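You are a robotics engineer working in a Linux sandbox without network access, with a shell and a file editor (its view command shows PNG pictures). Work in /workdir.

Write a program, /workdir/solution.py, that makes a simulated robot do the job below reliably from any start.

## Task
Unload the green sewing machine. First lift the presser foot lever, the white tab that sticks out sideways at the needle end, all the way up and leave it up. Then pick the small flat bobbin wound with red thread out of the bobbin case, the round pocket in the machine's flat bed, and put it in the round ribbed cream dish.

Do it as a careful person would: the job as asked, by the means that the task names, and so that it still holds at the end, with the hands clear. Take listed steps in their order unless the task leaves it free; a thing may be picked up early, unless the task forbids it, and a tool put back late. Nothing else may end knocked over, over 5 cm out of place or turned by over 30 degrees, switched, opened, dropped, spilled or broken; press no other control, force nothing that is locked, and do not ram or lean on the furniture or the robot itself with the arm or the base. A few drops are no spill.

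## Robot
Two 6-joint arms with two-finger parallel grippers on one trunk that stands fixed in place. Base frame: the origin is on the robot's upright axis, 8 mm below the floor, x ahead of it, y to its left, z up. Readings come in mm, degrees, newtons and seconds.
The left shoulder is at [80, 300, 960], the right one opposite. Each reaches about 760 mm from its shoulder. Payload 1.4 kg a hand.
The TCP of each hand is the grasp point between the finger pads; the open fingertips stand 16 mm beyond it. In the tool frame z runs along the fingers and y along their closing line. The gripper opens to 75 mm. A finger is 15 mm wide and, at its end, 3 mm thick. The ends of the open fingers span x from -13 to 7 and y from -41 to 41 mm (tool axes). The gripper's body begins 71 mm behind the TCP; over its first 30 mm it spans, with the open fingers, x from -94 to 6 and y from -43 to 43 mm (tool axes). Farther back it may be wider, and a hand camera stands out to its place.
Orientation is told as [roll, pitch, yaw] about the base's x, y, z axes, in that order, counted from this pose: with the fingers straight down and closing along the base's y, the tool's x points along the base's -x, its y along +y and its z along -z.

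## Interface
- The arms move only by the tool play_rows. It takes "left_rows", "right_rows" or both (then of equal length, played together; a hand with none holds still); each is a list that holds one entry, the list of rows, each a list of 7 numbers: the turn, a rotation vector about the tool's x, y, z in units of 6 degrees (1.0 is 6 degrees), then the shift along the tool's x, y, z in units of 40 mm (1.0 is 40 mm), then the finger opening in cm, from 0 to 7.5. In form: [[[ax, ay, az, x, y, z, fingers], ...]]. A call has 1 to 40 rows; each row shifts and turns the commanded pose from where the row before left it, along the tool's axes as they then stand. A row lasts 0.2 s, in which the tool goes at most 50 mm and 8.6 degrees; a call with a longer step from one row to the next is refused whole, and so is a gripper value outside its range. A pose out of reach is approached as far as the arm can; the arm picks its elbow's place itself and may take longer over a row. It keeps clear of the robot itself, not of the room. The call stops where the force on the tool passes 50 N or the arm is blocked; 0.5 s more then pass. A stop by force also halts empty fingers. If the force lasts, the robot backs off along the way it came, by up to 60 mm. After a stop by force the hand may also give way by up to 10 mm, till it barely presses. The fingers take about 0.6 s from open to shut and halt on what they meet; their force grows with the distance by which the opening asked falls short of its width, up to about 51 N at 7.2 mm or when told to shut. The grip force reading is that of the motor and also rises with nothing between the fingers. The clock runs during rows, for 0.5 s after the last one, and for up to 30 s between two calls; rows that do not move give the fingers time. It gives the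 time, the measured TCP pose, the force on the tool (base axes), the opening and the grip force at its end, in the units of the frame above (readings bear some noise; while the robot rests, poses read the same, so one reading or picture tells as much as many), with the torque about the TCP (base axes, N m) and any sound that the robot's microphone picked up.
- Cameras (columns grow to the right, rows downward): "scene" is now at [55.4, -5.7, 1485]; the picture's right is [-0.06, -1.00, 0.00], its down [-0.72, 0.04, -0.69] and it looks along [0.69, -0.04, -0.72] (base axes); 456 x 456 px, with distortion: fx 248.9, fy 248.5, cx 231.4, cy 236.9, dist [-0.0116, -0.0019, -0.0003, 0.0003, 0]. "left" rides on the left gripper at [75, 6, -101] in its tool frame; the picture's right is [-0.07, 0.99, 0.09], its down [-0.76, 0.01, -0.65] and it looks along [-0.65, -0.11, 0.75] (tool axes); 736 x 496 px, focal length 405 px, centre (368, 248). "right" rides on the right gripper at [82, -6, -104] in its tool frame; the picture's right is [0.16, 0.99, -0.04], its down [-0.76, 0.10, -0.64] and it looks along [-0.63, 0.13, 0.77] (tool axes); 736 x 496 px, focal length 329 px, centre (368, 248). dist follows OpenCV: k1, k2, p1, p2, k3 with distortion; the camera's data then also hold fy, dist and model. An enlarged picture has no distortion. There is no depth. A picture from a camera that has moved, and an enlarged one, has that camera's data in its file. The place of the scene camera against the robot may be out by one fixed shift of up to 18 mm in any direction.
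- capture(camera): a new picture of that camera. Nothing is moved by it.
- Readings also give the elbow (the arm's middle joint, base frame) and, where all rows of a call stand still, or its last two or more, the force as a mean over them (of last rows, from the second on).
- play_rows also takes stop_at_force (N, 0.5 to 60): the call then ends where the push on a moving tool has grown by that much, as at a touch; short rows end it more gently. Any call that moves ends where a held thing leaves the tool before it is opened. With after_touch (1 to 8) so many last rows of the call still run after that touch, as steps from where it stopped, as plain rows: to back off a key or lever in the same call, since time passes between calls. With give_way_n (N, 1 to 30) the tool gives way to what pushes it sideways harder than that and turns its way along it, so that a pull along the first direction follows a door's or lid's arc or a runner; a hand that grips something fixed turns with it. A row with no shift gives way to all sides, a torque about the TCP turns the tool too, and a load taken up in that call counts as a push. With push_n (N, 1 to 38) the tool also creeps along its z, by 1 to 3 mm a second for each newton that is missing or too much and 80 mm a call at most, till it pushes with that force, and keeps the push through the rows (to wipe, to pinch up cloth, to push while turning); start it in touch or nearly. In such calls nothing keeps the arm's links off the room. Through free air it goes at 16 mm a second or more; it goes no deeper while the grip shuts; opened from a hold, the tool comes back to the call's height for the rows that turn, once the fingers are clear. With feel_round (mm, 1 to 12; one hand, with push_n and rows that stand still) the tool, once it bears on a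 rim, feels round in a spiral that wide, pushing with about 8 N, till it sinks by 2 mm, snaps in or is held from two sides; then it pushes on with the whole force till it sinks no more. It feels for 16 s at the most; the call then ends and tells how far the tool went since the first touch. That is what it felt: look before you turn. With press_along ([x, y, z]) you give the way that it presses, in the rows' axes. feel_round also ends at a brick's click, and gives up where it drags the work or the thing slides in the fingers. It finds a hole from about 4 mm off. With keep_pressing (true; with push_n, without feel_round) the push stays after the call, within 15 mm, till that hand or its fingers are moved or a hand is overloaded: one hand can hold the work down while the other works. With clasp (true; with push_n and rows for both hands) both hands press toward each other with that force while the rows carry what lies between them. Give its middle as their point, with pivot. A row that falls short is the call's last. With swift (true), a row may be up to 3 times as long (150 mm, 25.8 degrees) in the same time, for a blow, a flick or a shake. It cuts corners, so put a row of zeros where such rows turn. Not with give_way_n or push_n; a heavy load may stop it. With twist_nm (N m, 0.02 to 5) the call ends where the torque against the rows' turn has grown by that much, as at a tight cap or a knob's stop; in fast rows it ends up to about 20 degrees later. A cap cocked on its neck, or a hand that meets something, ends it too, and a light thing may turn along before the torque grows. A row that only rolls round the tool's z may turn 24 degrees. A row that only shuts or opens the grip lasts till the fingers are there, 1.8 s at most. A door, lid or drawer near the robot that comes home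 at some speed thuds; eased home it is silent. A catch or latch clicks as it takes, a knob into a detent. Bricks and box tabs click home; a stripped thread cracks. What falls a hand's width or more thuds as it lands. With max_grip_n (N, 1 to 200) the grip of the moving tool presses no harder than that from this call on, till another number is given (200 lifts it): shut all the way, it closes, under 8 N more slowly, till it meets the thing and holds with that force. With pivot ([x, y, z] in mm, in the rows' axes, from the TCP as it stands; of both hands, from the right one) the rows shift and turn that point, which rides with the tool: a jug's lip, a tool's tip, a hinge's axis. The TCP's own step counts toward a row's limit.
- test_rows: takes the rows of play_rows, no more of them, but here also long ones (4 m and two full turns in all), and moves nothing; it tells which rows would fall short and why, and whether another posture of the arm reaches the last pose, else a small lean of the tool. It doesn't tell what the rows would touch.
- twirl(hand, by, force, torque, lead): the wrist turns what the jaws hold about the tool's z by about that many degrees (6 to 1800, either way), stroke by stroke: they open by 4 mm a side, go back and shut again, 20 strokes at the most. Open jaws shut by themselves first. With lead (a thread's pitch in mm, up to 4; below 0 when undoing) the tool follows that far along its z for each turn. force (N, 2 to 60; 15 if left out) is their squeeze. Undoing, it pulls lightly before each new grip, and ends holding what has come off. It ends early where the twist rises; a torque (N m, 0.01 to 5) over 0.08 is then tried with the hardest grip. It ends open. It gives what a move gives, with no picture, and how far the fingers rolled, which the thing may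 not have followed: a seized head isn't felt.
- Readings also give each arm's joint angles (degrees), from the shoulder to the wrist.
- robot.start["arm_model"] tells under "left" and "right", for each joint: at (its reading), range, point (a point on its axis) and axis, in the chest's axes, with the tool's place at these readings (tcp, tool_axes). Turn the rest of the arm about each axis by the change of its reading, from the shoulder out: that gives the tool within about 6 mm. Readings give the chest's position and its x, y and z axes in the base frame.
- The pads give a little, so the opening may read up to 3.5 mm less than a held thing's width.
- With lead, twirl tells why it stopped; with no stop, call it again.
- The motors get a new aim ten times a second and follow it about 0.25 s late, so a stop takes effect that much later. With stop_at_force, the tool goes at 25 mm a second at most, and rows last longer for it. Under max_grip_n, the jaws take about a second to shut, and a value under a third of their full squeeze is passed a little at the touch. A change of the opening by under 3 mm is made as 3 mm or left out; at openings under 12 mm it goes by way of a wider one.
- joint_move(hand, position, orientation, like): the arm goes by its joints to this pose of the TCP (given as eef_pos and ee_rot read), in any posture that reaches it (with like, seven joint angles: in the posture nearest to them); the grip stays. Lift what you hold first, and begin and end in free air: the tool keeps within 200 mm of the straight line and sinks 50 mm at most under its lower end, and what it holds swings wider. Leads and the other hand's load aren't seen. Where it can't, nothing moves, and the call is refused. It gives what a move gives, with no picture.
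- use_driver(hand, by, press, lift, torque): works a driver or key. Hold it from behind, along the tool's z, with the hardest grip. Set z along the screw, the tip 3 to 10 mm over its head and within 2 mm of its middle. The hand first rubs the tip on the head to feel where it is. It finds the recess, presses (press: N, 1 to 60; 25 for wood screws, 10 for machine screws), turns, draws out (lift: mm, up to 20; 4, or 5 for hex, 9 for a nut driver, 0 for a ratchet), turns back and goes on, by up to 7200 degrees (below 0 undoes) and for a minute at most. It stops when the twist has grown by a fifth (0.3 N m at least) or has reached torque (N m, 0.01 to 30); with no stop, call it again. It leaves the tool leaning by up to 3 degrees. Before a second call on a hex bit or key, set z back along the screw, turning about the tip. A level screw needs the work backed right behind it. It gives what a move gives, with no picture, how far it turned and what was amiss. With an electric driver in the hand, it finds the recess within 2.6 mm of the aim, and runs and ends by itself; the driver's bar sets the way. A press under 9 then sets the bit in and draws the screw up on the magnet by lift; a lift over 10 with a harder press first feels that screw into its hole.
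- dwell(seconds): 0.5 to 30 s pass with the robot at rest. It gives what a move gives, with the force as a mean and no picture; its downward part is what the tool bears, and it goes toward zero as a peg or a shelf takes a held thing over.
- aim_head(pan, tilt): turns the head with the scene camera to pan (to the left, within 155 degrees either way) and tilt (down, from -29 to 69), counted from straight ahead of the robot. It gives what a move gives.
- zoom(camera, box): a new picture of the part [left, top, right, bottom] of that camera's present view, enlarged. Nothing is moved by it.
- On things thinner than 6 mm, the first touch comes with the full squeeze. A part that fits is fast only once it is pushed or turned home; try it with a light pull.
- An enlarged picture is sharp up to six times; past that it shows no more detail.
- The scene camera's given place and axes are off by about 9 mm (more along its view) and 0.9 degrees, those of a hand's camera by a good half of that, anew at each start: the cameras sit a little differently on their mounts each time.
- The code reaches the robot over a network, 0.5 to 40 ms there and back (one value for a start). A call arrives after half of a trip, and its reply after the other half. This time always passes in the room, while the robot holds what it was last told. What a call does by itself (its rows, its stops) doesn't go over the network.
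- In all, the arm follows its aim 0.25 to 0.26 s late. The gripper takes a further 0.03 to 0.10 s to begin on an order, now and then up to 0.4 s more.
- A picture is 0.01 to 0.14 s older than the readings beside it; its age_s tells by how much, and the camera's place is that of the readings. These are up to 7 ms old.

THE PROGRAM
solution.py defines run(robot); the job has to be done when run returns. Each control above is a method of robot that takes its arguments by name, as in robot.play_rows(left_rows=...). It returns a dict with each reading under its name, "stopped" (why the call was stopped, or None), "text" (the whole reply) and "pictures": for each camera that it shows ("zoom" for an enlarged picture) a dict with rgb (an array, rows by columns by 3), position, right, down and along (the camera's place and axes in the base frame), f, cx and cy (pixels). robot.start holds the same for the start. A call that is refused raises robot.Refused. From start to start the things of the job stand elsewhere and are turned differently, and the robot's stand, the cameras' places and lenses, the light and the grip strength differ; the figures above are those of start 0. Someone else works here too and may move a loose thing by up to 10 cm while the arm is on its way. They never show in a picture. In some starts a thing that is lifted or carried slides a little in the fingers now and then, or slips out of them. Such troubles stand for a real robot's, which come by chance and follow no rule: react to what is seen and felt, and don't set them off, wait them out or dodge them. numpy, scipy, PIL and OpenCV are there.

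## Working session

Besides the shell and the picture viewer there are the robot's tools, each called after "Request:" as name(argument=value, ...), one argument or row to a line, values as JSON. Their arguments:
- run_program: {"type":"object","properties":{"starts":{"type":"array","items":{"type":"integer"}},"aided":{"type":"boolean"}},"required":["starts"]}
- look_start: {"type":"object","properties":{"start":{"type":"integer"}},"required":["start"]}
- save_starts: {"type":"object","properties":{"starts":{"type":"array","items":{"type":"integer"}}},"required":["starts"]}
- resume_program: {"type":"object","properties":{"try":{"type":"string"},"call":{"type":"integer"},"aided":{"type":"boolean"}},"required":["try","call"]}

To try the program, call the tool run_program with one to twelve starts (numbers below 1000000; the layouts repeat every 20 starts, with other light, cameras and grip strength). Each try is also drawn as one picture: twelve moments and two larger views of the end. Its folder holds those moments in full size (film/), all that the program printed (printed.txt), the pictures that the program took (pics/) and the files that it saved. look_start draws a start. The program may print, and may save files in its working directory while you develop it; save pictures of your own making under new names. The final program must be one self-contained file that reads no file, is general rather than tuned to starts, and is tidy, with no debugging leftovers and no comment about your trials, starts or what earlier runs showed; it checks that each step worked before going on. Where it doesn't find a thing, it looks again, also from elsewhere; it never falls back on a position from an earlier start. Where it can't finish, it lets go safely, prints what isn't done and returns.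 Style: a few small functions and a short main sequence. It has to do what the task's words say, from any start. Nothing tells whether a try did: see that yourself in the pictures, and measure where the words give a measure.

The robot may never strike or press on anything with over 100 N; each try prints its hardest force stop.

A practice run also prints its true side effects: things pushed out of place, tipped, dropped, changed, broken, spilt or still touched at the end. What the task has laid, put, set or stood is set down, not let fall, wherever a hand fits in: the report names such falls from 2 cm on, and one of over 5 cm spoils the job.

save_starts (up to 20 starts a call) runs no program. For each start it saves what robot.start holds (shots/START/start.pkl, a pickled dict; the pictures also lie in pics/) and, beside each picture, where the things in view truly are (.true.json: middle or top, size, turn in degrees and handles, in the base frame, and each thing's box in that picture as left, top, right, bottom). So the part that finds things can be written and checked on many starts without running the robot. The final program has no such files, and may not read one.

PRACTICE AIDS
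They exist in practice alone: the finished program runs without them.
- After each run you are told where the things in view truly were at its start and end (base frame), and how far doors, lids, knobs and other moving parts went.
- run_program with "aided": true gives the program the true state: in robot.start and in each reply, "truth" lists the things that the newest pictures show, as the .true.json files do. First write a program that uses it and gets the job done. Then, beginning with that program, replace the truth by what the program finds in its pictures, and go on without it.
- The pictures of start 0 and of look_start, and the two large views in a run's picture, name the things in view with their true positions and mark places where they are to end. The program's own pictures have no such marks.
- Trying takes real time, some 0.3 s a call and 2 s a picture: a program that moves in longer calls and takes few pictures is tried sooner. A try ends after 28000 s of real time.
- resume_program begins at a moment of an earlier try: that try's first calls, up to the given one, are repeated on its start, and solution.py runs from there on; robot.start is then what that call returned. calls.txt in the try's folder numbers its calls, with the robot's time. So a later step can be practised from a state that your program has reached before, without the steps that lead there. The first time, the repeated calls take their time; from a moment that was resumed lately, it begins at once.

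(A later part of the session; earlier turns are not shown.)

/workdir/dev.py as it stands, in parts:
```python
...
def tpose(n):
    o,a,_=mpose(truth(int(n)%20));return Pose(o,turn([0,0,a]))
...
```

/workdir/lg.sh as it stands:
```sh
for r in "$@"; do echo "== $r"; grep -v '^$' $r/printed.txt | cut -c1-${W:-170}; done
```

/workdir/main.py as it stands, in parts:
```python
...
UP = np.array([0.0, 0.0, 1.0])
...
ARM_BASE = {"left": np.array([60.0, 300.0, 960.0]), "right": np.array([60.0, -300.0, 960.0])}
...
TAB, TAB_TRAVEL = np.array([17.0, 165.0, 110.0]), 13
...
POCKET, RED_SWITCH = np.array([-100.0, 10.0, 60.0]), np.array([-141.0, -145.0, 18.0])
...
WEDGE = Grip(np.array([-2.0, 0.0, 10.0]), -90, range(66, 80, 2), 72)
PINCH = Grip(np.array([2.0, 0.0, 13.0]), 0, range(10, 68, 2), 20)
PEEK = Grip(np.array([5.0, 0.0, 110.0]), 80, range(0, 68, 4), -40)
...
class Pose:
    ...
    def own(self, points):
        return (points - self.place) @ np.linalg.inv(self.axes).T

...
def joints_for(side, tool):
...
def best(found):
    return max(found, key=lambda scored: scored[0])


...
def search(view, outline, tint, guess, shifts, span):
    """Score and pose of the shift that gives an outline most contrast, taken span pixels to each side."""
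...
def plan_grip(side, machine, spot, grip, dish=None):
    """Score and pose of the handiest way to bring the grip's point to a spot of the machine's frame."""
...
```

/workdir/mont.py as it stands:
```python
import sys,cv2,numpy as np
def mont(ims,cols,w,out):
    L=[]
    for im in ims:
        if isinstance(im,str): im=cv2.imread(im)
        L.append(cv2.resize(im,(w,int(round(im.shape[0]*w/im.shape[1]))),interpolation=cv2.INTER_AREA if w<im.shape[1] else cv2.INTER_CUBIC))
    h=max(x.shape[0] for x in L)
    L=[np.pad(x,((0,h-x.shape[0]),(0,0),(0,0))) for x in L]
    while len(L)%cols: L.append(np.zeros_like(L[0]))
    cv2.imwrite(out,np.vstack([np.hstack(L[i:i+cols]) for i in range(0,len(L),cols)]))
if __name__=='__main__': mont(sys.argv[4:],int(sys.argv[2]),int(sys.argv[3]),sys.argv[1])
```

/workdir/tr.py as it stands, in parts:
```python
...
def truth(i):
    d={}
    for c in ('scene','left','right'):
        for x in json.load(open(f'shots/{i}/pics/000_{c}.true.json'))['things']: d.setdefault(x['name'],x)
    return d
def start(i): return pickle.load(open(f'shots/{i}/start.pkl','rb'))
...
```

```bash
cd /workdir && cat dev.py; cat t39.py; W=200 sh lg.sh runs/022_start142 | head -150
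```

```text
import pickle,glob,sys,time
exec(open('main.py').read())
from tr import truth,start,mpose
from mont import mont
np.set_printoptions(suppress=True,precision=1,linewidth=220)
def logs(pat):
    for r in sorted(glob.glob(pat)):
        try: yield r.split('start')[-1],{e['tag']:e for e in pickle.load(open(r+'/log.pkl','rb'))}
        except FileNotFoundError: pass
def draw(pic,view,items,text='',k=1):
    im=cv2.resize(pic['rgb'][:,:,::-1],None,fx=k,fy=k,interpolation=cv2.INTER_CUBIC)
    for outline,pose,col in items:
        px,n=view.edge(pose.at(outline(pose.own(view.eye))))
        for p,m in zip((px+.5)*k-.5,n):
            if np.abs(p).max()<5000: cv2.line(im,tuple((p*16).astype(int).tolist()),tuple(((p+m*3)*16).astype(int).tolist()),col,1,cv2.LINE_AA,4)
    cv2.putText(im,text,(5,25),0,.8,(0,255,255),2);return im
def undist(p):
    if 'dist' not in p: return p
    K=np.array([[p['f'],0,p['cx']-.5],[0,p.get('fy',p['f']),p['cy']-.5],[0,0,1]]);N=K.copy();N[1,1]=p['f']
    return dict(p,rgb=cv2.undistort(p['rgb'],K,np.array(p['dist']),None,N))
def tpose(n):
    o,a,_=mpose(truth(int(n)%20));return Pose(o,turn([0,0,a]))
def un(x):
    if isinstance(x,tuple) and x[0]=='Pose': return Pose(x[1],x[2])
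    if isinstance(x,tuple) and x[0]=='View':
        v=View(x[1]['pic'],x[1]['err']);v.pic=x[1]['pic']
        for b in x[1]['blank']: v.blank(b)
        return v
    if isinstance(x,list): return [un(y) for y in x]
    return x
def logs2(*pats):
    for r in sorted(sum((glob.glob(p) for p in pats),[])):
        try: yield r.split('start')[-1],pickle.load(open(r+'/log2.pkl','rb'))
        except FileNotFoundError: pass
def show(e,n='',o=None):
    a=un(e['a']);o=un(e['o']) if o is None else o;v=a[0];nm=e['name'];col=(255,0,255);items=[];txt=''
    if nm.startswith('find_machine'): items=[(machine_outline,o[1],col)]
    if nm=='find_dish': items=[(dish_outline,o[1],col)]
    if nm=='find_bobbin': items=[(lambda eye:thread_outline(eye,False),o[1],(255,255,0))]
    if nm=='red_in_dish': items=[(dish_outline,a[1],col)];txt=str(o)
    if nm in('tab_rise','lever_rise'): items=[(lever_outline,Pose(a[1].at(TAB+o*UP),a[1].axes),col)];txt='%.1f'%o
    if nm.startswith('find'): txt='%.2f'%o[0]
    im=draw(v.pic,v,items,f"{n} {nm.replace('find_','')} {txt}")
    if nm=='red_spots':
        for s in o: cv2.circle(im,tuple(v.pixel(a[1].at(s)).astype(int).tolist()),14,(255,255,0),1)
    return im
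exec(open('dev.py').read())
R={'tab':[],'pocket':[],'other':[]}
for s,L in logs2('runs/01[34589]_*','runs/02[02]_*'):
    for i,e in enumerate(L):
        if e['name']!='find_machine_near': continue
        v,g,spot=un(e['a']);sc,M=un(e['o']);shape=machine_outline(M.own(v.eye))
        if len(shape)<20: continue
        n=np.isfinite(nearest_edges(v,M.at(shape),GREEN,3)[2]).sum()
        nx=[x for x in L[i+1:i+4] if x['name']=='find_bobbin'];d=np.nan;row=np.nan
        if nx and nx[0]['o'][0]>.55: P=un(nx[0]['o'])[1].place;d=np.linalg.norm(P-M.at(spot));row=v.pixel(P)[1]
        k='tab' if np.allclose(spot,TAB) else 'pocket' if np.linalg.norm(spot-POCKET)<20 else 'other'
        R[k].append((int(sc*max(n,40)),n,round(sc,2),d,np.linalg.norm(M.at(spot)-g.at(spot)),row,s))
for k,r in R.items():
    r.sort();print(k,len(r),'min row',np.sort([x[5] for x in r])[:6],'max shift',np.sort([x[4] for x in r])[-5:])
    print(' ; '.join(f'{x[6]}: {x[0]}/{x[1]} d{x[3]:.0f} s{x[4]:.0f}' for x in r[:(6 if k=='tab' else 14 if k=='pocket' else 45)]))
== runs/022_start142
find_machine 0.64 [603.6,409.9,776.0] up [-0.0,-0.0] yaw 86.0 
scene fit 0.56 [604.2,411.2,773.5]
  #3 5.9 l clear_view/survey [243.7,366.3,897.9] e [-0.3,-0.7,-0.3] w 60.1 
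find_machine 0.84 [605.3,410.9,773.4] up [-0.0,-0.0] yaw 86.4 
scene fit 0.75 [605.5,411.5,772.6]
scene_dish 0.99 [521.0,168.2,772.6] up [0.0,0.0] yaw 86.0 [87.7,47.1]
  #9 13.8 l travel/_travel [379.0,377.7,914.3] e [-2.1,-0.3,-2.0] w 46.1 
find_fingers 0.92 [9.1,2.2,-6.5] up [37.2,36.2] yaw -46.1 
find_machine_near 0.88 [435.8,456.9,877.1] up [2.7,-0.7] yaw 85.9 
  #13 18.4 l line/reach [404.3,420.7,869.6] e [-1.1,-1.9,-1.9] w 0.0 
  #14 19.3 l reach/lift_lever [406.4,422.5,873.6] e [1.0,-0.1,2.1] w 0.0 
  #15 20.2 l reach/lift_lever [404.9,423.7,871.3] e [-0.5,1.1,-0.2] w 0.0 
find_machine_near 0.88 [437.2,463.1,875.8] up [3.2,-0.3] yaw 86.2 
  #17 22.9 l line/reach [429.3,454.7,851.6] e [-2.0,-0.7,-1.4] w 0.0 
  #18 23.9 l reach/lift_lever [431.7,455.5,852.9] e [0.4,0.1,-0.1] w 0.0 
  #19 25.0 l fingers/spread_under_tab [428.6,453.9,846.3] e [-2.7,-1.5,-6.7] w 20.2 
  #20 26.1 l fingers/spread_under_tab [428.3,453.6,847.9] e [-3.0,-1.8,-5.1] w 24.1 
  #21 27.7 l fingers/spread_under_tab [427.8,452.7,849.8] e [-3.5,-2.7,-3.2] w 28.6 
  #22 28.6 l fingers/spread_under_tab [428.5,453.2,851.6] e [-2.8,-2.2,-1.4] w 33.2  heard:click
  #23 34.7 l fingers/spread_under_tab [428.6,452.5,851.9] e [-2.7,-2.9,-1.1] w 33.7 
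  #24 36.1 l fingers/lift_lever [428.5,452.7,851.9] e [-2.8,-2.7,-1.1] w 13.9 
  #25 38.6 l line/lift_lever [387.8,407.5,888.8] e [-0.7,-1.2,0.9] w 13.9 
find_machine_near 0.93 [436.9,458.2,876.4] up [2.8,-0.3] yaw 85.8 
lever_rise 11.5
  #27 45.3 l send_home/survey [243.2,366.8,897.2] e [-0.8,-0.2,-1.0] w 13.9 
find_machine 0.82 [600.2,423.5,769.9] up [-0.0,-0.0] yaw 86.3 
scene fit 0.78 [600.6,424.5,768.8]
scene_dish 0.98 [516.3,181.0,768.7] up [0.0,0.0] yaw 86.0 [87.8,46.9]
red_spots [[-107.0,21.6,65.0],[-151.5,-306.6,5.0],[-237.0,-348.4,5.0]]
red_spots [[-107.5,20.9,65.0],[-151.4,-306.4,5.0],[-237.1,-348.4,5.0]]
  #37 54.7 l travel/_travel [565.1,307.9,921.7] e [-2.6,1.1,2.1] w 39.8 
find_machine_near 0.79 [578.9,335.7,832.2] up [1.5,-1.3] yaw 85.3 
find_bobbin 0.65 [578.6,335.6,831.0] up [-19.7,-2.9] yaw -93.6 
  #41 60.0 l line/reach [575.9,334.8,867.9] e [-0.5,-0.7,1.9] w 39.8 
find_bobbin 0.61 [578.1,336.2,832.0] up [1.5,-1.3] yaw 85.3 
  #44 62.5 l line/reach [576.3,335.8,858.8] e [0.4,-0.3,1.9] w 39.8 
  #45 64.0 l line/straddle_bobbin [576.2,335.6,849.4] e [0.3,-0.5,4.5] w 39.8 
find_bobbin 0.71 [579.2,336.0,830.9] up [1.5,-1.3] yaw 85.3 
  #48 65.3 l fingers/pick_bobbin [576.1,333.5,848.9] e [0.2,-2.6,4.0] w 19.6 
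  #49 67.0 l line/rise [574.1,336.0,876.6] e [-1.8,-0.1,-3.3] w 19.6 
TESTDROP 0.4
  #50 69.0 l _travel/carry_to_dish [565.1,284.0,902.1] e [1.1,0.2,-2.4] w 19.6 
  #51 70.7 l _travel/carry_to_dish [531.3,235.2,901.6] e [0.3,-0.0,-2.0] w 39.6  heard:thud
  #52 71.9 l fingers/_travel [531.3,235.5,901.6] e [0.3,0.3,-2.0] w 0.0 
Trouble: test drop
  #53 77.5 l send_home/survey [243.9,367.6,896.9] e [-0.1,0.6,-1.3] w 0.0 
find_machine 0.81 [596.6,431.0,772.2] up [-0.0,-0.0] yaw 86.5 
scene fit 0.77 [596.7,432.1,771.6]
scene_dish 0.98 [512.5,188.5,771.6] up [0.0,0.0] yaw 86.0 [87.8,46.8]
red_in_dish 0.0
red_spots [[-151.6,-306.6,5.0],[-236.3,-348.2,5.0],[-175.2,38.9,5.0]]
  #61 88.3 l travel/_travel [541.5,247.2,869.3] e [-0.9,-0.7,0.3] w 40.0 
find_machine_near 0.6 [586.0,248.7,743.2] up [-0.2,0.2] yaw 85.4 
find_bobbin 0.45 [560.9,247.5,723.3] up [15.3,-17.2] yaw 53.1 
  #65 94.5 l line/reach [558.1,248.2,788.3] e [-2.6,0.4,29.9] w 40.2 
  #66 95.4 l reach/hover_over_bobbin [558.4,247.6,787.3] e [-2.3,-0.2,28.9] w 40.3 
  #67 96.3 l reach/hover_over_bobbin [558.4,249.6,785.9] e [-2.3,1.8,27.5] w 40.5 
  #68 97.3 l reach/hover_over_bobbin [556.8,248.6,781.1] e [-3.9,0.8,22.7] w 40.5 
find_bobbin 0.0 [569.0,249.5,712.1] up [-0.2,0.2] yaw 85.4 
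  #71 100.0 l line/reach [558.1,247.9,787.9] e [-2.6,0.1,39.5] w 40.2 
  #72 100.9 l reach/straddle_bobbin [558.1,248.5,786.4] e [-2.6,0.7,38.0] w 40.5 
  #73 101.8 l reach/straddle_bobbin [556.8,248.9,780.4] e [-3.9,1.1,32.0] w 40.5 
  #74 102.8 l reach/straddle_bobbin [555.0,249.3,777.8] e [-5.7,1.5,29.4] w 40.7 
  #75 104.7 l line/straddle_bobbin [558.0,248.1,787.3] e [-2.7,0.3,50.9] w 40.3 
find_bobbin 0.0 [567.4,257.7,726.3] up [-0.2,0.2] yaw 85.4 
  #78 107.2 l fingers/pick_bobbin [554.7,245.9,787.0] e [-6.0,-1.9,50.6] w 0.0 
  #79 109.0 l line/rise [555.1,246.7,789.1] e [-5.6,-1.1,17.7] w 0.0 
Trouble: the bobbin is not in the fingers
  #80 117.4 l send_home/survey [243.5,366.1,897.9] e [-0.5,-0.9,-0.3] w 0.0 
find_machine 0.8 [626.5,422.0,748.0] up [-0.0,-0.0] yaw 86.3 
scene fit 0.76 [627.1,423.5,746.5]
scene_dish 0.99 [534.4,166.3,746.5] up [0.0,0.0] yaw 86.0 [87.7,46.8]
red_in_dish 0.0
red_spots [[-151.2,-306.3,5.0],[-236.3,-348.4,5.0],[-174.8,41.0,5.0]]
  #88 128.8 l travel/_travel [567.1,237.0,845.7] e [-0.6,0.7,1.6] w 40.0 
find_machine_near 0.7 [615.0,256.4,760.7] up [3.1,-1.8] yaw 85.0 
find_bobbin 0.0 [623.6,256.4,744.1] up [3.1,-1.8] yaw 85.0 
  #92 134.7 l line/reach [612.9,254.9,850.6] e [0.9,-0.1,2.2] w 40.0 
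  #93 135.6 l reach/pick_bobbin [608.2,255.8,844.4] e [-3.8,0.8,-4.0] w 40.0 
  #94 136.6 l reach/pick_bobbin [611.9,255.0,851.2] e [-0.1,-0.0,2.8] w 40.0 
  #95 137.5 l reach/pick_bobbin [611.9,255.1,849.2] e [-0.1,0.1,0.8] w 40.0 
find_bobbin 0.0 [612.1,247.1,766.6] up [3.1,-1.8] yaw 85.0 
Trouble: the bobbin was not found
  #98 146.7 l send_home/survey [243.4,366.1,897.0] e [-0.6,-0.9,-1.2] w 40.0 
find_machine 0.8 [656.9,425.0,755.1] up [-0.0,-0.0] yaw 86.5 
scene fit 0.75 [657.8,426.8,753.5]
scene_dish 0.97 [565.4,169.4,753.5] up [0.0,0.0] yaw 86.0 [87.9,46.4]
red_in_dish 0.0
red_spots [[-151.5,-306.5,5.0],[-236.5,-348.5,5.0],[-203.5,121.2,5.0]]
  #106 154.7 l travel/_travel [495.8,216.4,846.3] e [-3.3,0.8,0.2] w 40.0 
find_machine_near 0.64 [568.9,257.7,727.5] up [-3.6,-4.3] yaw 83.0 
find_bobbin 0.0 [578.8,256.7,711.7] up [-3.6,-4.3] yaw 83.0 
  #110 160.2 l line/reach [574.4,253.9,831.3] e [11.4,-3.5,17.0] w 40.0 
  #111 161.1 l reach/pick_bobbin [574.8,254.1,830.5] e [11.8,-3.3,16.2] w 40.0 
  #112 162.1 l reach/pick_bobbin [575.8,255.4,829.7] e [12.8,-2.0,15.4] w 40.0 
  #113 163.0 l reach/pick_bobbin [576.0,255.6,828.9] e [13.0,-1.8,14.6] w 40.0 
find_bobbin 0.0 [568.9,257.7,727.5] up [-3.6,-4.3] yaw 83.0 
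Trouble: the bobbin was not found
  #116 169.0 l send_home/survey [241.8,365.7,896.0] e [-2.2,-1.3,-2.2] w 40.0 
find_machine 0.56 [685.7,420.8,791.2] up [-0.0,0.0] yaw -93.9 
scene fit 0.49 [683.2,420.5,792.5]
scene_dish 0.32 [1276.4,530.6,792.5] up [0.0,-0.0] yaw -93.8 [95.1,47.7]
red_in_dish 0.0
red_spots []
red_in_dish 0.0
red_spots []
red_in_dish 0.0
red_spots [[135.3,104.6,5.0],[196.3,-151.9,5.0]]
  #128 180.7 l travel/_travel [653.7,596.3,888.2] e [-1.5,4.9,2.1] w 60.1  the left forearm leant on something,up to 5 N:
  #129 181.5 l travel/_travel [653.7,596.3,888.3] e [-1.5,4.9,2.2] w 60.1  the left forearm leant on something,up to 5 N:
find_machine_near 0.4 [805.5,601.8,773.2] up [3.7,2.7] yaw -97.6 
find_dish 0.28 [786.1,605.6,817.4] up [0.3,0.0] yaw -93.8 
red_spots []
  #131 186.8 l travel/_travel [649.3,663.4,896.9] e [-5.0,15.5,14.8] w 60.1  the left forearm leant on something,up to 13 N:
find_machine_near 0.64 [735.1,679.8,767.4] up [2.3,-0.3] yaw -97.0 
find_dish 0.41 [741.4,750.1,798.0] up [2.4,0.9] yaw -97.0 
red_spots []
  #133 194.7 l travel/_travel [570.8,594.6,940.2] e [-3.8,41.7,11.9] w 60.1  the left forearm leant on something,up to 5 N:
find_machine_near 0.46 [666.5,520.4,819.2] up [1.5,1.3] yaw -96.3 
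find_dish 0.2 [707.2,617.1,844.7] up [-0.2,0.0] yaw -93.8 
red_spots []
  #135 202.9 l travel/_travel [666.0,649.1,859.9] e [1.0,0.8,7.0] w 40.0 
Trouble: the hand did not get where it was sent
  #136 211.3 l send_home/survey [243.1,366.3,896.3] e [-0.9,-0.7,-1.9] w 40.0  the left forearm leant on something,up to 18 N:
find_machine 0.78 [710.5,441.4,734.9] up [-0.0,-0.0] yaw 84.9 
scene fit 0.77 [713.2,444.4,731.0]
scene_dish 1.0 [652.5,215.8,731.0] up [0.0,0.0] yaw 84.4 [88.1,46.2]
red_in_dish 0.0
red_spots [[-143.8,-289.0,5.0],[-227.8,-333.7,5.0],[-207.8,136.5,5.0]]
  #144 221.2 l travel/_travel [548.8,221.2,837.1] e [3.2,-1.1,9.8] w 40.0 
find_machine_near 0.44 [515.4,261.8,749.0] up [-1.7,-4.3] yaw 80.3 
find_bobbin 0.0 [554.5,246.4,743.7] up [0.0,-0.0] yaw 84.4 
  #148 225.3 l line/reach [561.5,246.2,837.6] e [6.0,-3.3,13.6] w 40.0 
  #149 226.2 l reach/pick_bobbin [561.4,246.5,836.7] e [5.9,-3.0,12.7] w 39.9 
  #150 227.2 l reach/pick_bobbin [560.9,246.9,836.0] e [5.4,-2.6,12.0] w 39.9 
  #151 228.1 l reach/pick_bobbin [555.3,256.6,832.0] e [-0.2,7.1,8.0] w 40.0 
find_bobbin 0.0 [563.7,262.0,728.2] up [0.0,-0.0] yaw 84.4 
Trouble: the bobbin was not found
  #154 236.2 l send_home/survey [245.6,366.4,897.8] e [1.6,-0.6,-0.4] w 40.0 
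find_machine 0.81 [711.0,442.2,734.8] up [-0.0,-0.0] yaw 84.8 
scene fit 0.77 [713.5,444.6,730.6]
scene_dish 1.0 [660.8,239.4,730.6] up [0.0,0.0] yaw 84.4 [88.0,46.6]
red_in_dish 0.0
red_spots [[-143.9,-289.1,5.0],[-227.8,-334.0,5.0],[-207.9,136.4,5.0]]
  #162 246.6 l travel/_travel [548.2,230.7,831.2] e [0.6,0.9,3.2] w 40.0 
find_machine_near 0.45 [570.1,247.7,742.9] up [3.6,-4.6] yaw 85.1 
find_bobbin 0.0 [562.7,249.7,729.6] up [-0.0,-0.0] yaw 84.4 
  #166 250.9 l line/reach [556.3,248.8,825.2] e [-0.4,-2.2,1.5] w 40.0 
  #167 251.8 l reach/pick_bobbin [556.9,250.7,824.7] e [0.2,-0.3,1.0] w 40.0 
```

```bash
cd /workdir && grep -l "leant" runs/*/printed.txt; python - <<'E'
import re,glob,numpy as np
E=[];H=[];T=[]
for f in sorted(glob.glob('runs/01[3-9]_*/printed.txt')+glob.glob('runs/02*/printed.txt')):
    L=[l for l in open(f).read().split('\n') if l]
    for i,l in enumerate(L):
        m=re.search(r'line/reach .* e \[(.*?)\]',l)
        if m: E.append((round(np.linalg.norm(eval(m[1])),1),f[5:17]))
        m=re.search(r'travel/.* e \[(.*?)\]',l)
        if m: T.append((round(np.linalg.norm(eval(m[1])),1),f[5:17]))
print(sorted(E)[-25:]);print(sorted(T)[-25:])
for f in sorted(glob.glob('runs/01[3-9]_*/printed.txt')+glob.glob('runs/02*/printed.txt')):
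    o=[]
    for l in open(f).read().split('\n'):
        if l.startswith('find_bobbin'): o.append(l.split()[1][1:])
        if 'fingers/pick_bobbin' in l: o.append('w'+l.split(' w ')[1].split()[0]+'|')
    if any(not x.startswith('w') and float('0'+x)<.5 and x!='.0' for x in o): print(f[5:17],' '.join(o))
E
cat t21.py; cat t28.py
```

```text
runs/018_start117/printed.txt
runs/022_start142/printed.txt
[(np.float64(7.5), '019_start137'), (np.float64(8.1), '022_start167'), (np.float64(8.3), '014_start62/'), (np.float64(8.8), '014_start45/'), (np.float64(10.4), '014_start62/'), (np.float64(10.9), '019_start127'), (np.float64(11.2), '013_start56/'), (np.float64(11.2), '014_start62/'), (np.float64(11.6), '020_start159'), (np.float64(11.8), '014_start62/'), (np.float64(11.8), '019_start131'), (np.float64(13.6), '014_start62/'), (np.float64(14.0), '014_start62/'), (np.float64(14.0), '018_start107'), (np.float64(14.4), '014_start62/'), (np.float64(14.8), '014_start62/'), (np.float64(15.2), '022_start142'), (np.float64(17.3), '014_start62/'), (np.float64(17.6), '014_start62/'), (np.float64(18.2), '014_start62/'), (np.float64(18.6), '022_start142'), (np.float64(20.8), '022_start142'), (np.float64(21.5), '014_start62/'), (np.float64(30.0), '022_start142'), (np.float64(39.6), '022_start142')]
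[(np.float64(4.9), '015_start107'), (np.float64(4.9), '019_start131'), (np.float64(5.0), '013_start67/'), (np.float64(5.0), '015_start110'), (np.float64(5.1), '015_start110'), (np.float64(5.2), '015_start110'), (np.float64(5.2), '022_start160'), (np.float64(5.3), '014_start53/'), (np.float64(5.5), '022_start142'), (np.float64(5.5), '022_start167'), (np.float64(5.6), '019_start130'), (np.float64(5.6), '022_start142'), (np.float64(5.9), '015_start62/'), (np.float64(6.2), '013_start52/'), (np.float64(6.2), '014_start53/'), (np.float64(6.3), '013_start46/'), (np.float64(6.4), '014_start45/'), (np.float64(6.4), '018_start112'), (np.float64(7.1), '022_start142'), (np.float64(7.7), '014_start62/'), (np.float64(10.4), '022_start142'), (np.float64(13.7), '022_start142'), (np.float64(22.0), '022_start142'), (np.float64(39.1), '013_start60/'), (np.float64(43.5), '022_start142')]
015_start107 .85 .47 w0.0| .85 .44 w18.9|
015_start110 .72 .79 w0.0| .74 .85 w0.0| .68 .85 w18.5| .53 .0 .0 .57 .09 .11 .43 .59 w0.0|
018_start107 .86 .85 .27 w0.0| .85 .29 .0 w18.5| .71 .72 .73 w21.6|
018_start110 .72 .79 .86 .89 .86 w19.1| .88 .46 .25 w11.1|
018_start117 .85 .82 .02 w19.1| .73 .77 .78 w19.1|
019_start137 .86 .8 .74 .48 w19.6|
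022_start142 .65 .61 .71 w19.6| .45 .0 .0 w0.0| .0 .0 .0 .0 .0 .0 .0 .0 .0 .0
exec(open('dev.py').read())
def yl(M,T):
    z=T.axes[:,2]@M.axes;return int(bearing(z)),int(round(np.degrees(np.arccos(-z[2]))))
for i in (0,2,4,6,7,12,14,16,19):
    M=tpose(i);d=truth(i);r=d['ramekin'];D=Pose(M.own(np.r_[r['centre'][:2],M.place[2]]),np.eye(3));o=f'{i:2}'
    for spot in ((-147,20,6),(-152,20,6),(-165,80,6),D.place+(0,-57,6),D.place+(57,0,6)):
        s,T,side=best((*plan_grip(sd,M,np.array(spot),PINCH,D),sd) for sd in ARM_BASE)
        s2,T2,side2=best((*plan_grip(sd,M,np.array(spot),PINCH._replace(shunned=[T.axes]),D),sd) for sd in ARM_BASE)
        g=gaps(side,joints_for(side,T),M,D);g2=gaps(side2,joints_for(side2,T2),M,D)
        o+=f' | {side[0]}{yl(M,T)} g{int(g.min())}@{g.argmin()} {side2[0]}{yl(M,T2)} g{int(g2.min())}'.replace(', ',',')
    print(o)
exec(open('dev.py').read())
def yl(M,T):
    z=T.axes[:,2]@M.axes;return int(bearing(z)),int(round(np.degrees(np.arccos(-z[2]))))
U=np.r_[HAND_BALLS[:,2]<-50,True,True,True];t=time.time()
def route(side,M,a,b):
    w=plan_route(side,M,a,b);Q=np.vstack([np.linspace(x,y,25) for x,y in itertools.pairwise([a]+w)]);G=np.array([gaps(side,q,M) for q in Q]).min(0)
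    d=M.axes.T@(tool_pose(side,w[1]).place-(tool_pose(side,a).place+tool_pose(side,b).place)/2);up=tool_pose(side,w[1]).place[2]-max(tool_pose(side,x).place[2] for x in(a,b))
    near=min(np.hypot(*(tool_pose(side,q).at(CAMERA)-ARM_BASE[side])[:2]) for q in Q)
    return f'<f{-d[0]:.0f}u{up:.0f} {G[~U].min():.0f}/{G[U].min():.0f}'+(f' N{near:.0f}' if near<95 else '')+'>'
J=lambda s,T:joints_for(s,T).clip(JOINT_LOW,JOINT_HIGH)
for i in range(20):
    M=tpose(i);d=truth(i);r=d['ramekin'];D=Pose(M.own(np.r_[r['centre'][:2],M.place[2]]),np.eye(3));o=f'{i:2}'
    st=start(i);H={sd:joints_for(sd,Pose(st[sd+'_eef_pos'],Rotation.from_euler('xyz',st[sd+'_ee_rot'],degrees=True).as_matrix()@FINGERS_DOWN)) for sd in ARM_BASE}
    if i in (1,2,6,10,13,16):
        b=DRAWN_BACK['left'];W=[H['left'],np.r_[H['left'][0],b[1:]],b];o+=' back%d '%min(gaps('left',q,M).min() for x,y in itertools.pairwise(W) for q in np.linspace(x,y,20));H['left']=b
    def note(side,T):
        q=J(side,T);sh=int(np.linalg.norm(tool_pose(side,q).place-T.place));return f' {side[0]}{yl(M,T)}g{gaps(side,q,M)[U].min():.0f}'+(f'SH{sh}' if sh else '')+' '
    s,T,side=best((*plan_grip(sd,M,TAB-27*UP,WEDGE,D),sd) for sd in ARM_BASE);o+=route(side,M,H[side],J(side,T.backed(85,22)))+note(side,T)
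    s,T,side=best((*plan_grip(sd,M,POCKET,PINCH,D),sd) for sd in ARM_BASE);o+='|'+route(side,M,H[side],J(side,T.backed(35,45).moved(-20*M.axes[:,0])))+note(side,T)
    R=plan_grip(side,M,D.place+18*UP,PINCH)[1];o+=route(side,M,J(side,T.backed(0,35)),J(side,R.backed(60,45)))
    P=plan_grip(side,M,D.place+10*UP,PEEK)[1];o+=note(side,P)+'el%d'%np.degrees(np.arcsin(unit(P.at(CAMERA)-M.at(D.place))[2]))+route(side,M,J(side,P),H[side])
    print(o.replace(', ',',').replace('-0','0'))
print(time.time()-t)
```

```bash
cd /workdir && grep -B3 -A3 "leant" runs/018_start117/printed.txt | cut -c1-200; for r in 019_start127 020_start159 019_start131 018_start107; do echo == $r; python - <<E
import re,numpy as np
L=[l for l in open('runs/$r/printed.txt').read().split('\n') if l]
for i,l in enumerate(L):
    m=re.search(r'line/reach .* e \[(.*?)\]',l)
    if m and np.linalg.norm(eval(m[1]))>10: print('\n'.join(x[:150] for x in L[i-2:i+5]))
E
done
cat > t40.py <<'E'
exec(open('dev.py').read())
for i in range(20):
    M=tpose(i);d=truth(i);r=d['ramekin'];D=Pose(M.own(np.r_[r['centre'][:2],M.place[2]]),np.eye(3));o=f'{i:2}'
    for spot,g in [(TAB-27*UP,WEDGE),(POCKET,PINCH),(POCKET,PEEK),(D.place,PEEK)]+[(x,PINCH) for x in ((-147,20,6),(-165,80,6),D.place+(0,-57,6),D.place+(57,0,6),(0,0,65),(-10,100,65))]:
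        s,T,side=best((*plan_grip(sd,M,np.array(spot),g,D),sd) for sd in ARM_BASE)
        o+=f' {int(-s):6}'
    print(o)
E
python t40.py
```

```text
  #1 2.4 l send_home/survey [367.1,246.1,901.9] e [123.1,-120.9,3.7] w 59.9 stopped in row 10 (left hand): the arm was blocked (hand on something outside); the commanded pose is now the measured one t
Trouble: stopped in row 10 (left hand): the arm was blocked (hand on something outside); the commanded pose is now the measured one
  #2 3.6 l send_home/survey [355.7,254.0,902.0] e [111.7,-113.0,3.8] w 59.9 stopped in row 3 (left hand): the arm was blocked; the commanded pose is now the measured one the left forearm leant on some
Trouble: stopped in row 3 (left hand): the arm was blocked; the commanded pose is now the measured one
  #3 4.9 l send_home/survey [329.5,274.0,901.9] e [85.5,-93.0,3.7] w 59.9 stopped in row 5 (left hand): the arm was blocked; the commanded pose is now the measured one the left forearm leant on someth
Trouble: stopped in row 5 (left hand): the arm was blocked; the commanded pose is now the measured one
  #4 7.3 l send_home/survey [257.0,367.4,903.6] e [13.0,0.4,5.4] w 59.6  the left forearm leant on something,up to 9 N: hardest press of base,trunk or arm so far:34 N stops so far:3
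  #5 10.8 r send_home/survey [243.5,-366.4,897.2] e [-0.5,0.6,-1.0] w 59.9  hardest press of base,trunk or arm so far:34 N stops so far:3
find_machine 0.93 [816.7,-39.7,772.0] up [-0.0,-0.0] yaw 51.5 
scene fit 0.87 [815.8,-38.0,771.4]
== 019_start127
red_near [748.3,-156.7,842.7]
find_bobbin 0.84 [745.8,-159.1,843.5] up [2.4,1.5] yaw 47.0 
  #43 48.4 r line/reach [737.4,-164.8,907.1] e [0.3,-0.4,10.9] w 40.4 
  #44 49.3 r reach/hover_over_bobbin [734.6,-164.7,885.4] e [-2.5,-0.3,-10.8] w 40.4 
  #45 50.2 r reach/hover_over_bobbin [728.3,-165.4,863.8] e [-8.8,-1.0,-32.4] w 40.4 
  #46 51.1 r reach/hover_over_bobbin [733.7,-166.6,894.4] e [-3.4,-2.2,-1.8] w 40.4 
red_near [746.4,-158.4,843.9]
== 020_start159
red_near [684.4,-111.8,843.4]
find_bobbin 0.86 [685.4,-111.2,844.6] up [-0.6,1.1] yaw 8.6 
  #45 54.0 r line/reach [681.4,-111.7,878.7] e [3.0,1.4,11.1] w 40.0 
  #46 54.9 r reach/straddle_bobbin [677.7,-112.9,863.5] e [-0.7,0.2,-4.1] w 40.0 
  #47 55.8 r reach/straddle_bobbin [676.0,-113.1,862.7] e [-2.4,0.0,-4.9] w 40.0 
  #48 56.7 r reach/straddle_bobbin [678.2,-112.8,871.5] e [-0.2,0.3,3.9] w 40.0 
  #49 58.5 r line/straddle_bobbin [680.1,-111.7,862.5] e [1.7,1.4,6.9] w 40.0 
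== 019_start131
red_near [687.7,-66.1,839.3]
find_bobbin 0.85 [689.1,-65.9,839.1] up [-0.4,0.5] yaw 46.4 
  #46 57.0 r line/reach [682.1,-68.2,867.7] e [2.4,0.5,11.5] w 39.8 
  #47 58.0 r reach/straddle_bobbin [681.6,-67.7,856.0] e [1.9,1.0,-0.2] w 39.8 
  #48 58.9 r reach/straddle_bobbin [680.7,-67.6,855.8] e [1.0,1.1,-0.4] w 39.8 
  #49 60.7 r line/straddle_bobbin [685.1,-66.8,855.4] e [5.4,1.9,11.2] w 39.8 
red_near [688.6,-66.9,839.4]
== 018_start107
  #62 90.8 r reach/straddle_bobbin [737.6,-145.0,884.0] e [0.5,1.2,1.0] w 39.9 
find_bobbin 0.29 [730.3,-155.1,841.4] up [13.2,55.4] yaw 166.5 
  #65 93.9 r line/reach [745.0,-143.0,860.4] e [7.9,3.2,11.1] w 39.9 
  #66 94.8 r reach/straddle_bobbin [741.9,-144.5,860.1] e [4.8,1.7,10.8] w 39.9 
  #67 95.8 r reach/straddle_bobbin [737.3,-145.7,853.5] e [0.2,0.5,4.2] w 39.9 
  #68 96.7 r reach/straddle_bobbin [738.6,-146.9,855.0] e [1.5,-0.7,5.7] w 39.9 
  #69 98.4 r line/straddle_bobbin [746.3,-144.6,852.6] e [9.2,1.6,15.3] w 39.9 
 0   3842   1940   1568   1062   2050   3563   1814   2874   5961   7132
 1   2231   2457   1914   1717   4797   2907   3686   3420   6653   9648
 2   2395   2498   1985   1851   4775   2702   3808   3210   6903   9759
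 3   2574   1952   1586   1213   1833   3885   1813   2964   5983   7032
 4   1666   1979   1512    849   1716   1674   2553   3676   6079   9059
 5   1675   2350   1888    799   1703   1246   2467   2589   8781   7746
 6   2191   2665   2373   1664   3460   2078   3641   2973   9512   9741
 7   1726   3040   2106   1113   1941   2127   2601   2694  12812   7405
 8   1671   2115   1666    836   1647   1217   2464   2704   6472   8566
 9   1689   2581   2077    737   1814   1272   2412   2606  11547   7544
10   2233   2579   2272   1828   3295   2873   3806   3237   8612   9776
11   1738   2231   1812    787   1632   1195   2058   2705   7655   7458
12   1704   3024   2155   1536   6137   3426   3078   4106  12059   8194
13   2351   2481   1954   1421   2706   2126   2800   2808   6770   9680
14   1991   2362   1831   1067   1625   3520   2460   3668   9447   7504
15   1977   2075   1659   1038   1574   1197   1842   2646   5966   7386
16   3144   2508   1909   1671   2862   2468   3106   3233   6759   9804
17   1722   2820   2274   1016   2105   1296   2526   2757  14109   7535
18   1708   2154   1728    742   1629   1193   2140   2683   6737   7850
19   1963   2057   1632   1248   1561   1300   1811   2833   5939   7066
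```

```bash
cd /workdir && ls runs/019_start127; sed -n 40,50p runs/019_start127/calls.txt | cut -c1-400; W=150 sh lg.sh runs/019_start127 | sed -n 38,70p; python - <<'E'
exec(open('dev.py').read())
st=start(0);print([ (j['at'],j['range']) for j in st['arm_model']['right']['joints']] if 'joints' in st['arm_model']['right'] else st['arm_model']['right'])
for i in range(20):
    M=tpose(i);d=truth(i);r=d['ramekin'];D=Pose(M.own(np.r_[r['centre'][:2],M.place[2]]),np.eye(3));o=f'{i:2}'
    for spot,g in [(TAB-27*UP,WEDGE),(POCKET,PINCH)]:
        s,T,side=best((*plan_grip(sd,M,np.array(spot),g,D),sd) for sd in ARM_BASE)
        o+=f' {side[0]} {joints_for(side,T).round(0)}'
    print(o)
E
```

```text
calls.txt
film
film.png
log2.pkl
pics
printed.txt
solution.py
40 47.1 s play_rows
41 47.1 s capture
42 47.2 s zoom
43 48.4 s play_rows
44 49.3 s play_rows
45 50.2 s play_rows
46 51.1 s play_rows
47 51.1 s capture
48 51.2 s zoom
49 53.0 s play_rows
50 53.9 s play_rows
  #44 49.3 r reach/hover_over_bobbin [734.6,-164.7,885.4] e [-2.5,-0.3,-10.8] w 40.4 
  #45 50.2 r reach/hover_over_bobbin [728.3,-165.4,863.8] e [-8.8,-1.0,-32.4] w 40.4 
  #46 51.1 r reach/hover_over_bobbin [733.7,-166.6,894.4] e [-3.4,-2.2,-1.8] w 40.4 
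red_near [746.4,-158.4,843.9]
find_bobbin 0.85 [744.2,-160.5,844.5] up [2.4,1.5] yaw 47.0 
  #49 53.0 r line/reach [736.0,-166.8,862.8] e [-0.7,-0.8,-1.8] w 40.4 
  #50 53.9 r reach/straddle_bobbin [736.2,-166.4,864.5] e [-0.5,-0.4,-0.1] w 40.4 
  #51 55.6 r line/straddle_bobbin [737.9,-165.6,854.2] e [1.2,0.4,1.6] w 40.4 
red_near [744.3,-159.3,842.6]
find_bobbin 0.56 [752.7,-151.2,839.0] up [2.5,1.4] yaw 47.0 
  #54 58.0 r fingers/pick_bobbin [738.7,-165.4,853.6] e [2.0,0.6,1.0] w 19.1 
  #55 59.8 r line/rise [737.8,-167.1,891.0] e [1.1,-1.1,3.4] w 19.1 
  #56 64.5 r travel/carry_to_dish [539.6,-189.0,905.3] e [0.8,0.5,3.4] w 19.1 
find_dish 0.74 [553.4,-188.5,773.7] up [3.7,1.4] yaw 46.0 [89.4,42.8]
  #58 67.6 r line/reach [541.9,-190.8,866.1] e [-0.6,0.2,-0.0] w 19.1 
find_dish 0.95 [552.6,-190.4,776.9] up [4.9,2.1] yaw 46.0 [89.3,42.8]
  #60 69.5 r line/set_down [546.9,-190.6,860.9] e [-3.2,0.3,-1.9] w 19.1 
  #61 71.4 r line/reach [550.1,-191.9,824.4] e [-0.0,-1.0,1.6] w 19.1 
  #62 73.1 r line/set_down [553.8,-190.9,815.4] e [3.7,0.0,7.6] w 19.2 
  #63 74.5 r fingers/set_down [551.1,-191.4,812.8] e [1.0,-0.5,5.0] w 30.2 
  #64 77.0 r line/rise [548.6,-192.2,875.4] e [-1.5,-1.3,-2.4] w 30.2 
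  #65 82.7 r travel/move_bobbin [536.6,-195.1,893.6] e [-1.6,0.3,-2.3] w 30.2 
find_dish 0.75 [549.4,-186.2,776.5] up [6.4,0.2] yaw 46.2 [89.3,42.9]
red_in_dish 1.0
  #67 86.7 r send_home/withdraw [393.9,-299.9,883.4] e [0.8,-0.2,-1.2] w 30.2 
{'at': [0.01, 26.7, 0.0, 93.35, 59.79, 89.62, -0.26], 'range': [[-148.0, 173.0], [-88.0, 118.0], [0.0, 0.0], [2.0, 175.0], [-88.0, 88.0], [2.0, 178.0], [-118.0, 118.0]], 'point': [[60.0, -300.0, -40.9], [80.0, -300.0, 0.0], [80.0, -300.0, 0.0], [198.6, -300.0, 235.9], [440.7, -299.9, 165.1], [480.4, -299.9, 91.2], [441.0, -299.7, 55.8]], 'axis': [[0.0, 0.0, 1.0], [-0.0001, 1.0, 0.0], [0.0, 0.0, 0.0], [-0.0001, 1.0, 0.0], [-0.0001, 1.0, 0.0], [-1.0, -0.0001, -0.0028], [0.0028, 0.0066, -1.0]], 'slides': [False, False, False, False, False, False, False], 'tcp': [397.4, -299.0, -75.3], 'tool_axes': [[-1.0, -0.0046, -0.0028], [-0.0046, 1.0, 0.0066], [0.0028, 0.0066, -1.0]]}
 0 l [-22.  87.  24.  -5.  11. -93.] r [13. 63. 41. 38. -0.  0.]
 1 l [  20.   22.  156.  -63.   21. -100.] l [ 4. 53. 58. 49. -3.  8.]
 2 l [  17.   21.  159.  -62.   28. -103.] l [ 4. 52. 59. 49. -3.  8.]
 3 l [-20.  84.  27.  -0.  11. -94.] r [17. 62. 43. 36. -3.  4.]
 4 r [ 34.  52.  87. -23. -23. -79.] r [  5.  59.  47.  41.  10. -15.]
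 5 r [ 36.  72.  48.  -4. -22. -80.] r [12. 68. 38. 26. -0.  0.]
 6 l [  16.   29.  133.  -45.   26. -102.] l [  2.  63.  41.  39.  11. -14.]
 7 r [ 34.  75.  42.  -3. -13. -84.] r [  7.  75.  31.  20.  24. -16.]
 8 r [ 39.  74.  46.  -3. -27. -77.] r [14. 67. 38. 32. -0.  0.]
 9 r [ 36.  73.  46.  -3. -18. -82.] r [13. 71. 34. 23. -0.  0.]
10 l [  16.   25.  141.  -49.   26. -103.] l [ 4. 59. 46. 42.  2. -4.]
11 r [ 43.  75.  43.  -3. -18. -82.] r [20. 68. 39. 27. -0.  0.]
12 l [ 19.  65.  64. -14. -13. -84.] l [ -0.  71.  38.  17. -16.  11.]
13 l [  20.   20.  159.  -61.   28. -103.] l [ 7. 51. 61. 48. -3.  8.]
14 l [-18.  52.  91. -28.  20. -99.] r [18. 72. 33. 28.  7. -6.]
15 l [-16.  81.  30.   3.   6. -93.] r [18. 67. 36. 35. -0.  0.]
16 l [  16.   19.  165.  -64.   35. -108.] l [ 6. 46. 70. 45. -3.  8.]
17 r [ 37.  76.  41.  -2. -13. -84.] r [15. 74. 33. 17. -0.  0.]
18 r [ 48.  75.  43.  -3. -22. -80.] r [25. 67. 40. 29. -0.  0.]
19 l [-17.  81.  31.   3.   6. -93.] r [17. 67. 37. 34. -0.  0.]
```

```bash
cd /workdir && python - <<'E'
import re,glob,numpy as np
# reach loops that got worse
for f in sorted(glob.glob('runs/01[3-9]_*/printed.txt')+glob.glob('runs/02*/printed.txt')):
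    L=[l for l in open(f).read().split('\n') if l];cur=None;out=[]
    for l in L:
        m=re.search(r' (line/reach|reach/\w+) .* e \[(.*?)\]',l)
        if m and m[1]=='line/reach': cur=[eval(m[2])];out.append(cur)
        elif m: cur.append(eval(m[2]))
    for c in out:
        n=[np.linalg.norm(x) for x in c]
        if len(n)>1 and max(n[1:])>6 and 'start62' not in f and '022_start142' not in f: print(f[5:17],[x[2] for x in c])
E
```

```text
013_start56/ [10.4, 10.2, 9.4, 9.0]
014_start45/ [8.5, -6.3, -5.7, -2.6]
015_start100 [1.9, -7.9, 1.7, 6.1]
015_start107 [-4.4, 7.1, -1.3]
015_start110 [5.8, -6.5, -1.0, -0.7]
015_start114 [-1.4, -4.5, -5.7, -5.9]
015_start45/ [-0.7, -5.8, 5.3, -4.2]
018_start107 [0.5, -8.8, -3.2, -3.1]
018_start107 [0.1, -11.2, 1.0]
018_start107 [11.1, 10.8, 4.2, 5.7]
019_start124 [1.6, -1.9, -5.0, 3.5]
019_start127 [0.4, -9.5, -8.2, -5.4]
019_start127 [10.9, -10.8, -32.4, -1.8]
019_start130 [3.2, -2.7, 3.7, -7.6]
019_start130 [-0.9, 2.6, -7.1, 2.8]
019_start138 [-2.4, 6.9, -2.8, -2.6]
020_start146 [-3.5, -2.0, 10.9, 1.5]
020_start159 [0.0, -5.1, 6.8, -2.2]
022_start112 [-4.2, -1.9, 7.9, -3.3]
022_start160 [-3.0, -2.2, 7.6, -1.7]
022_start167 [-7.6, 2.4, 7.8, -4.7]
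022_start167 [2.2, -7.2, 1.0]
022_start178 [-2.0, 8.5, -6.0, 0.6]
```

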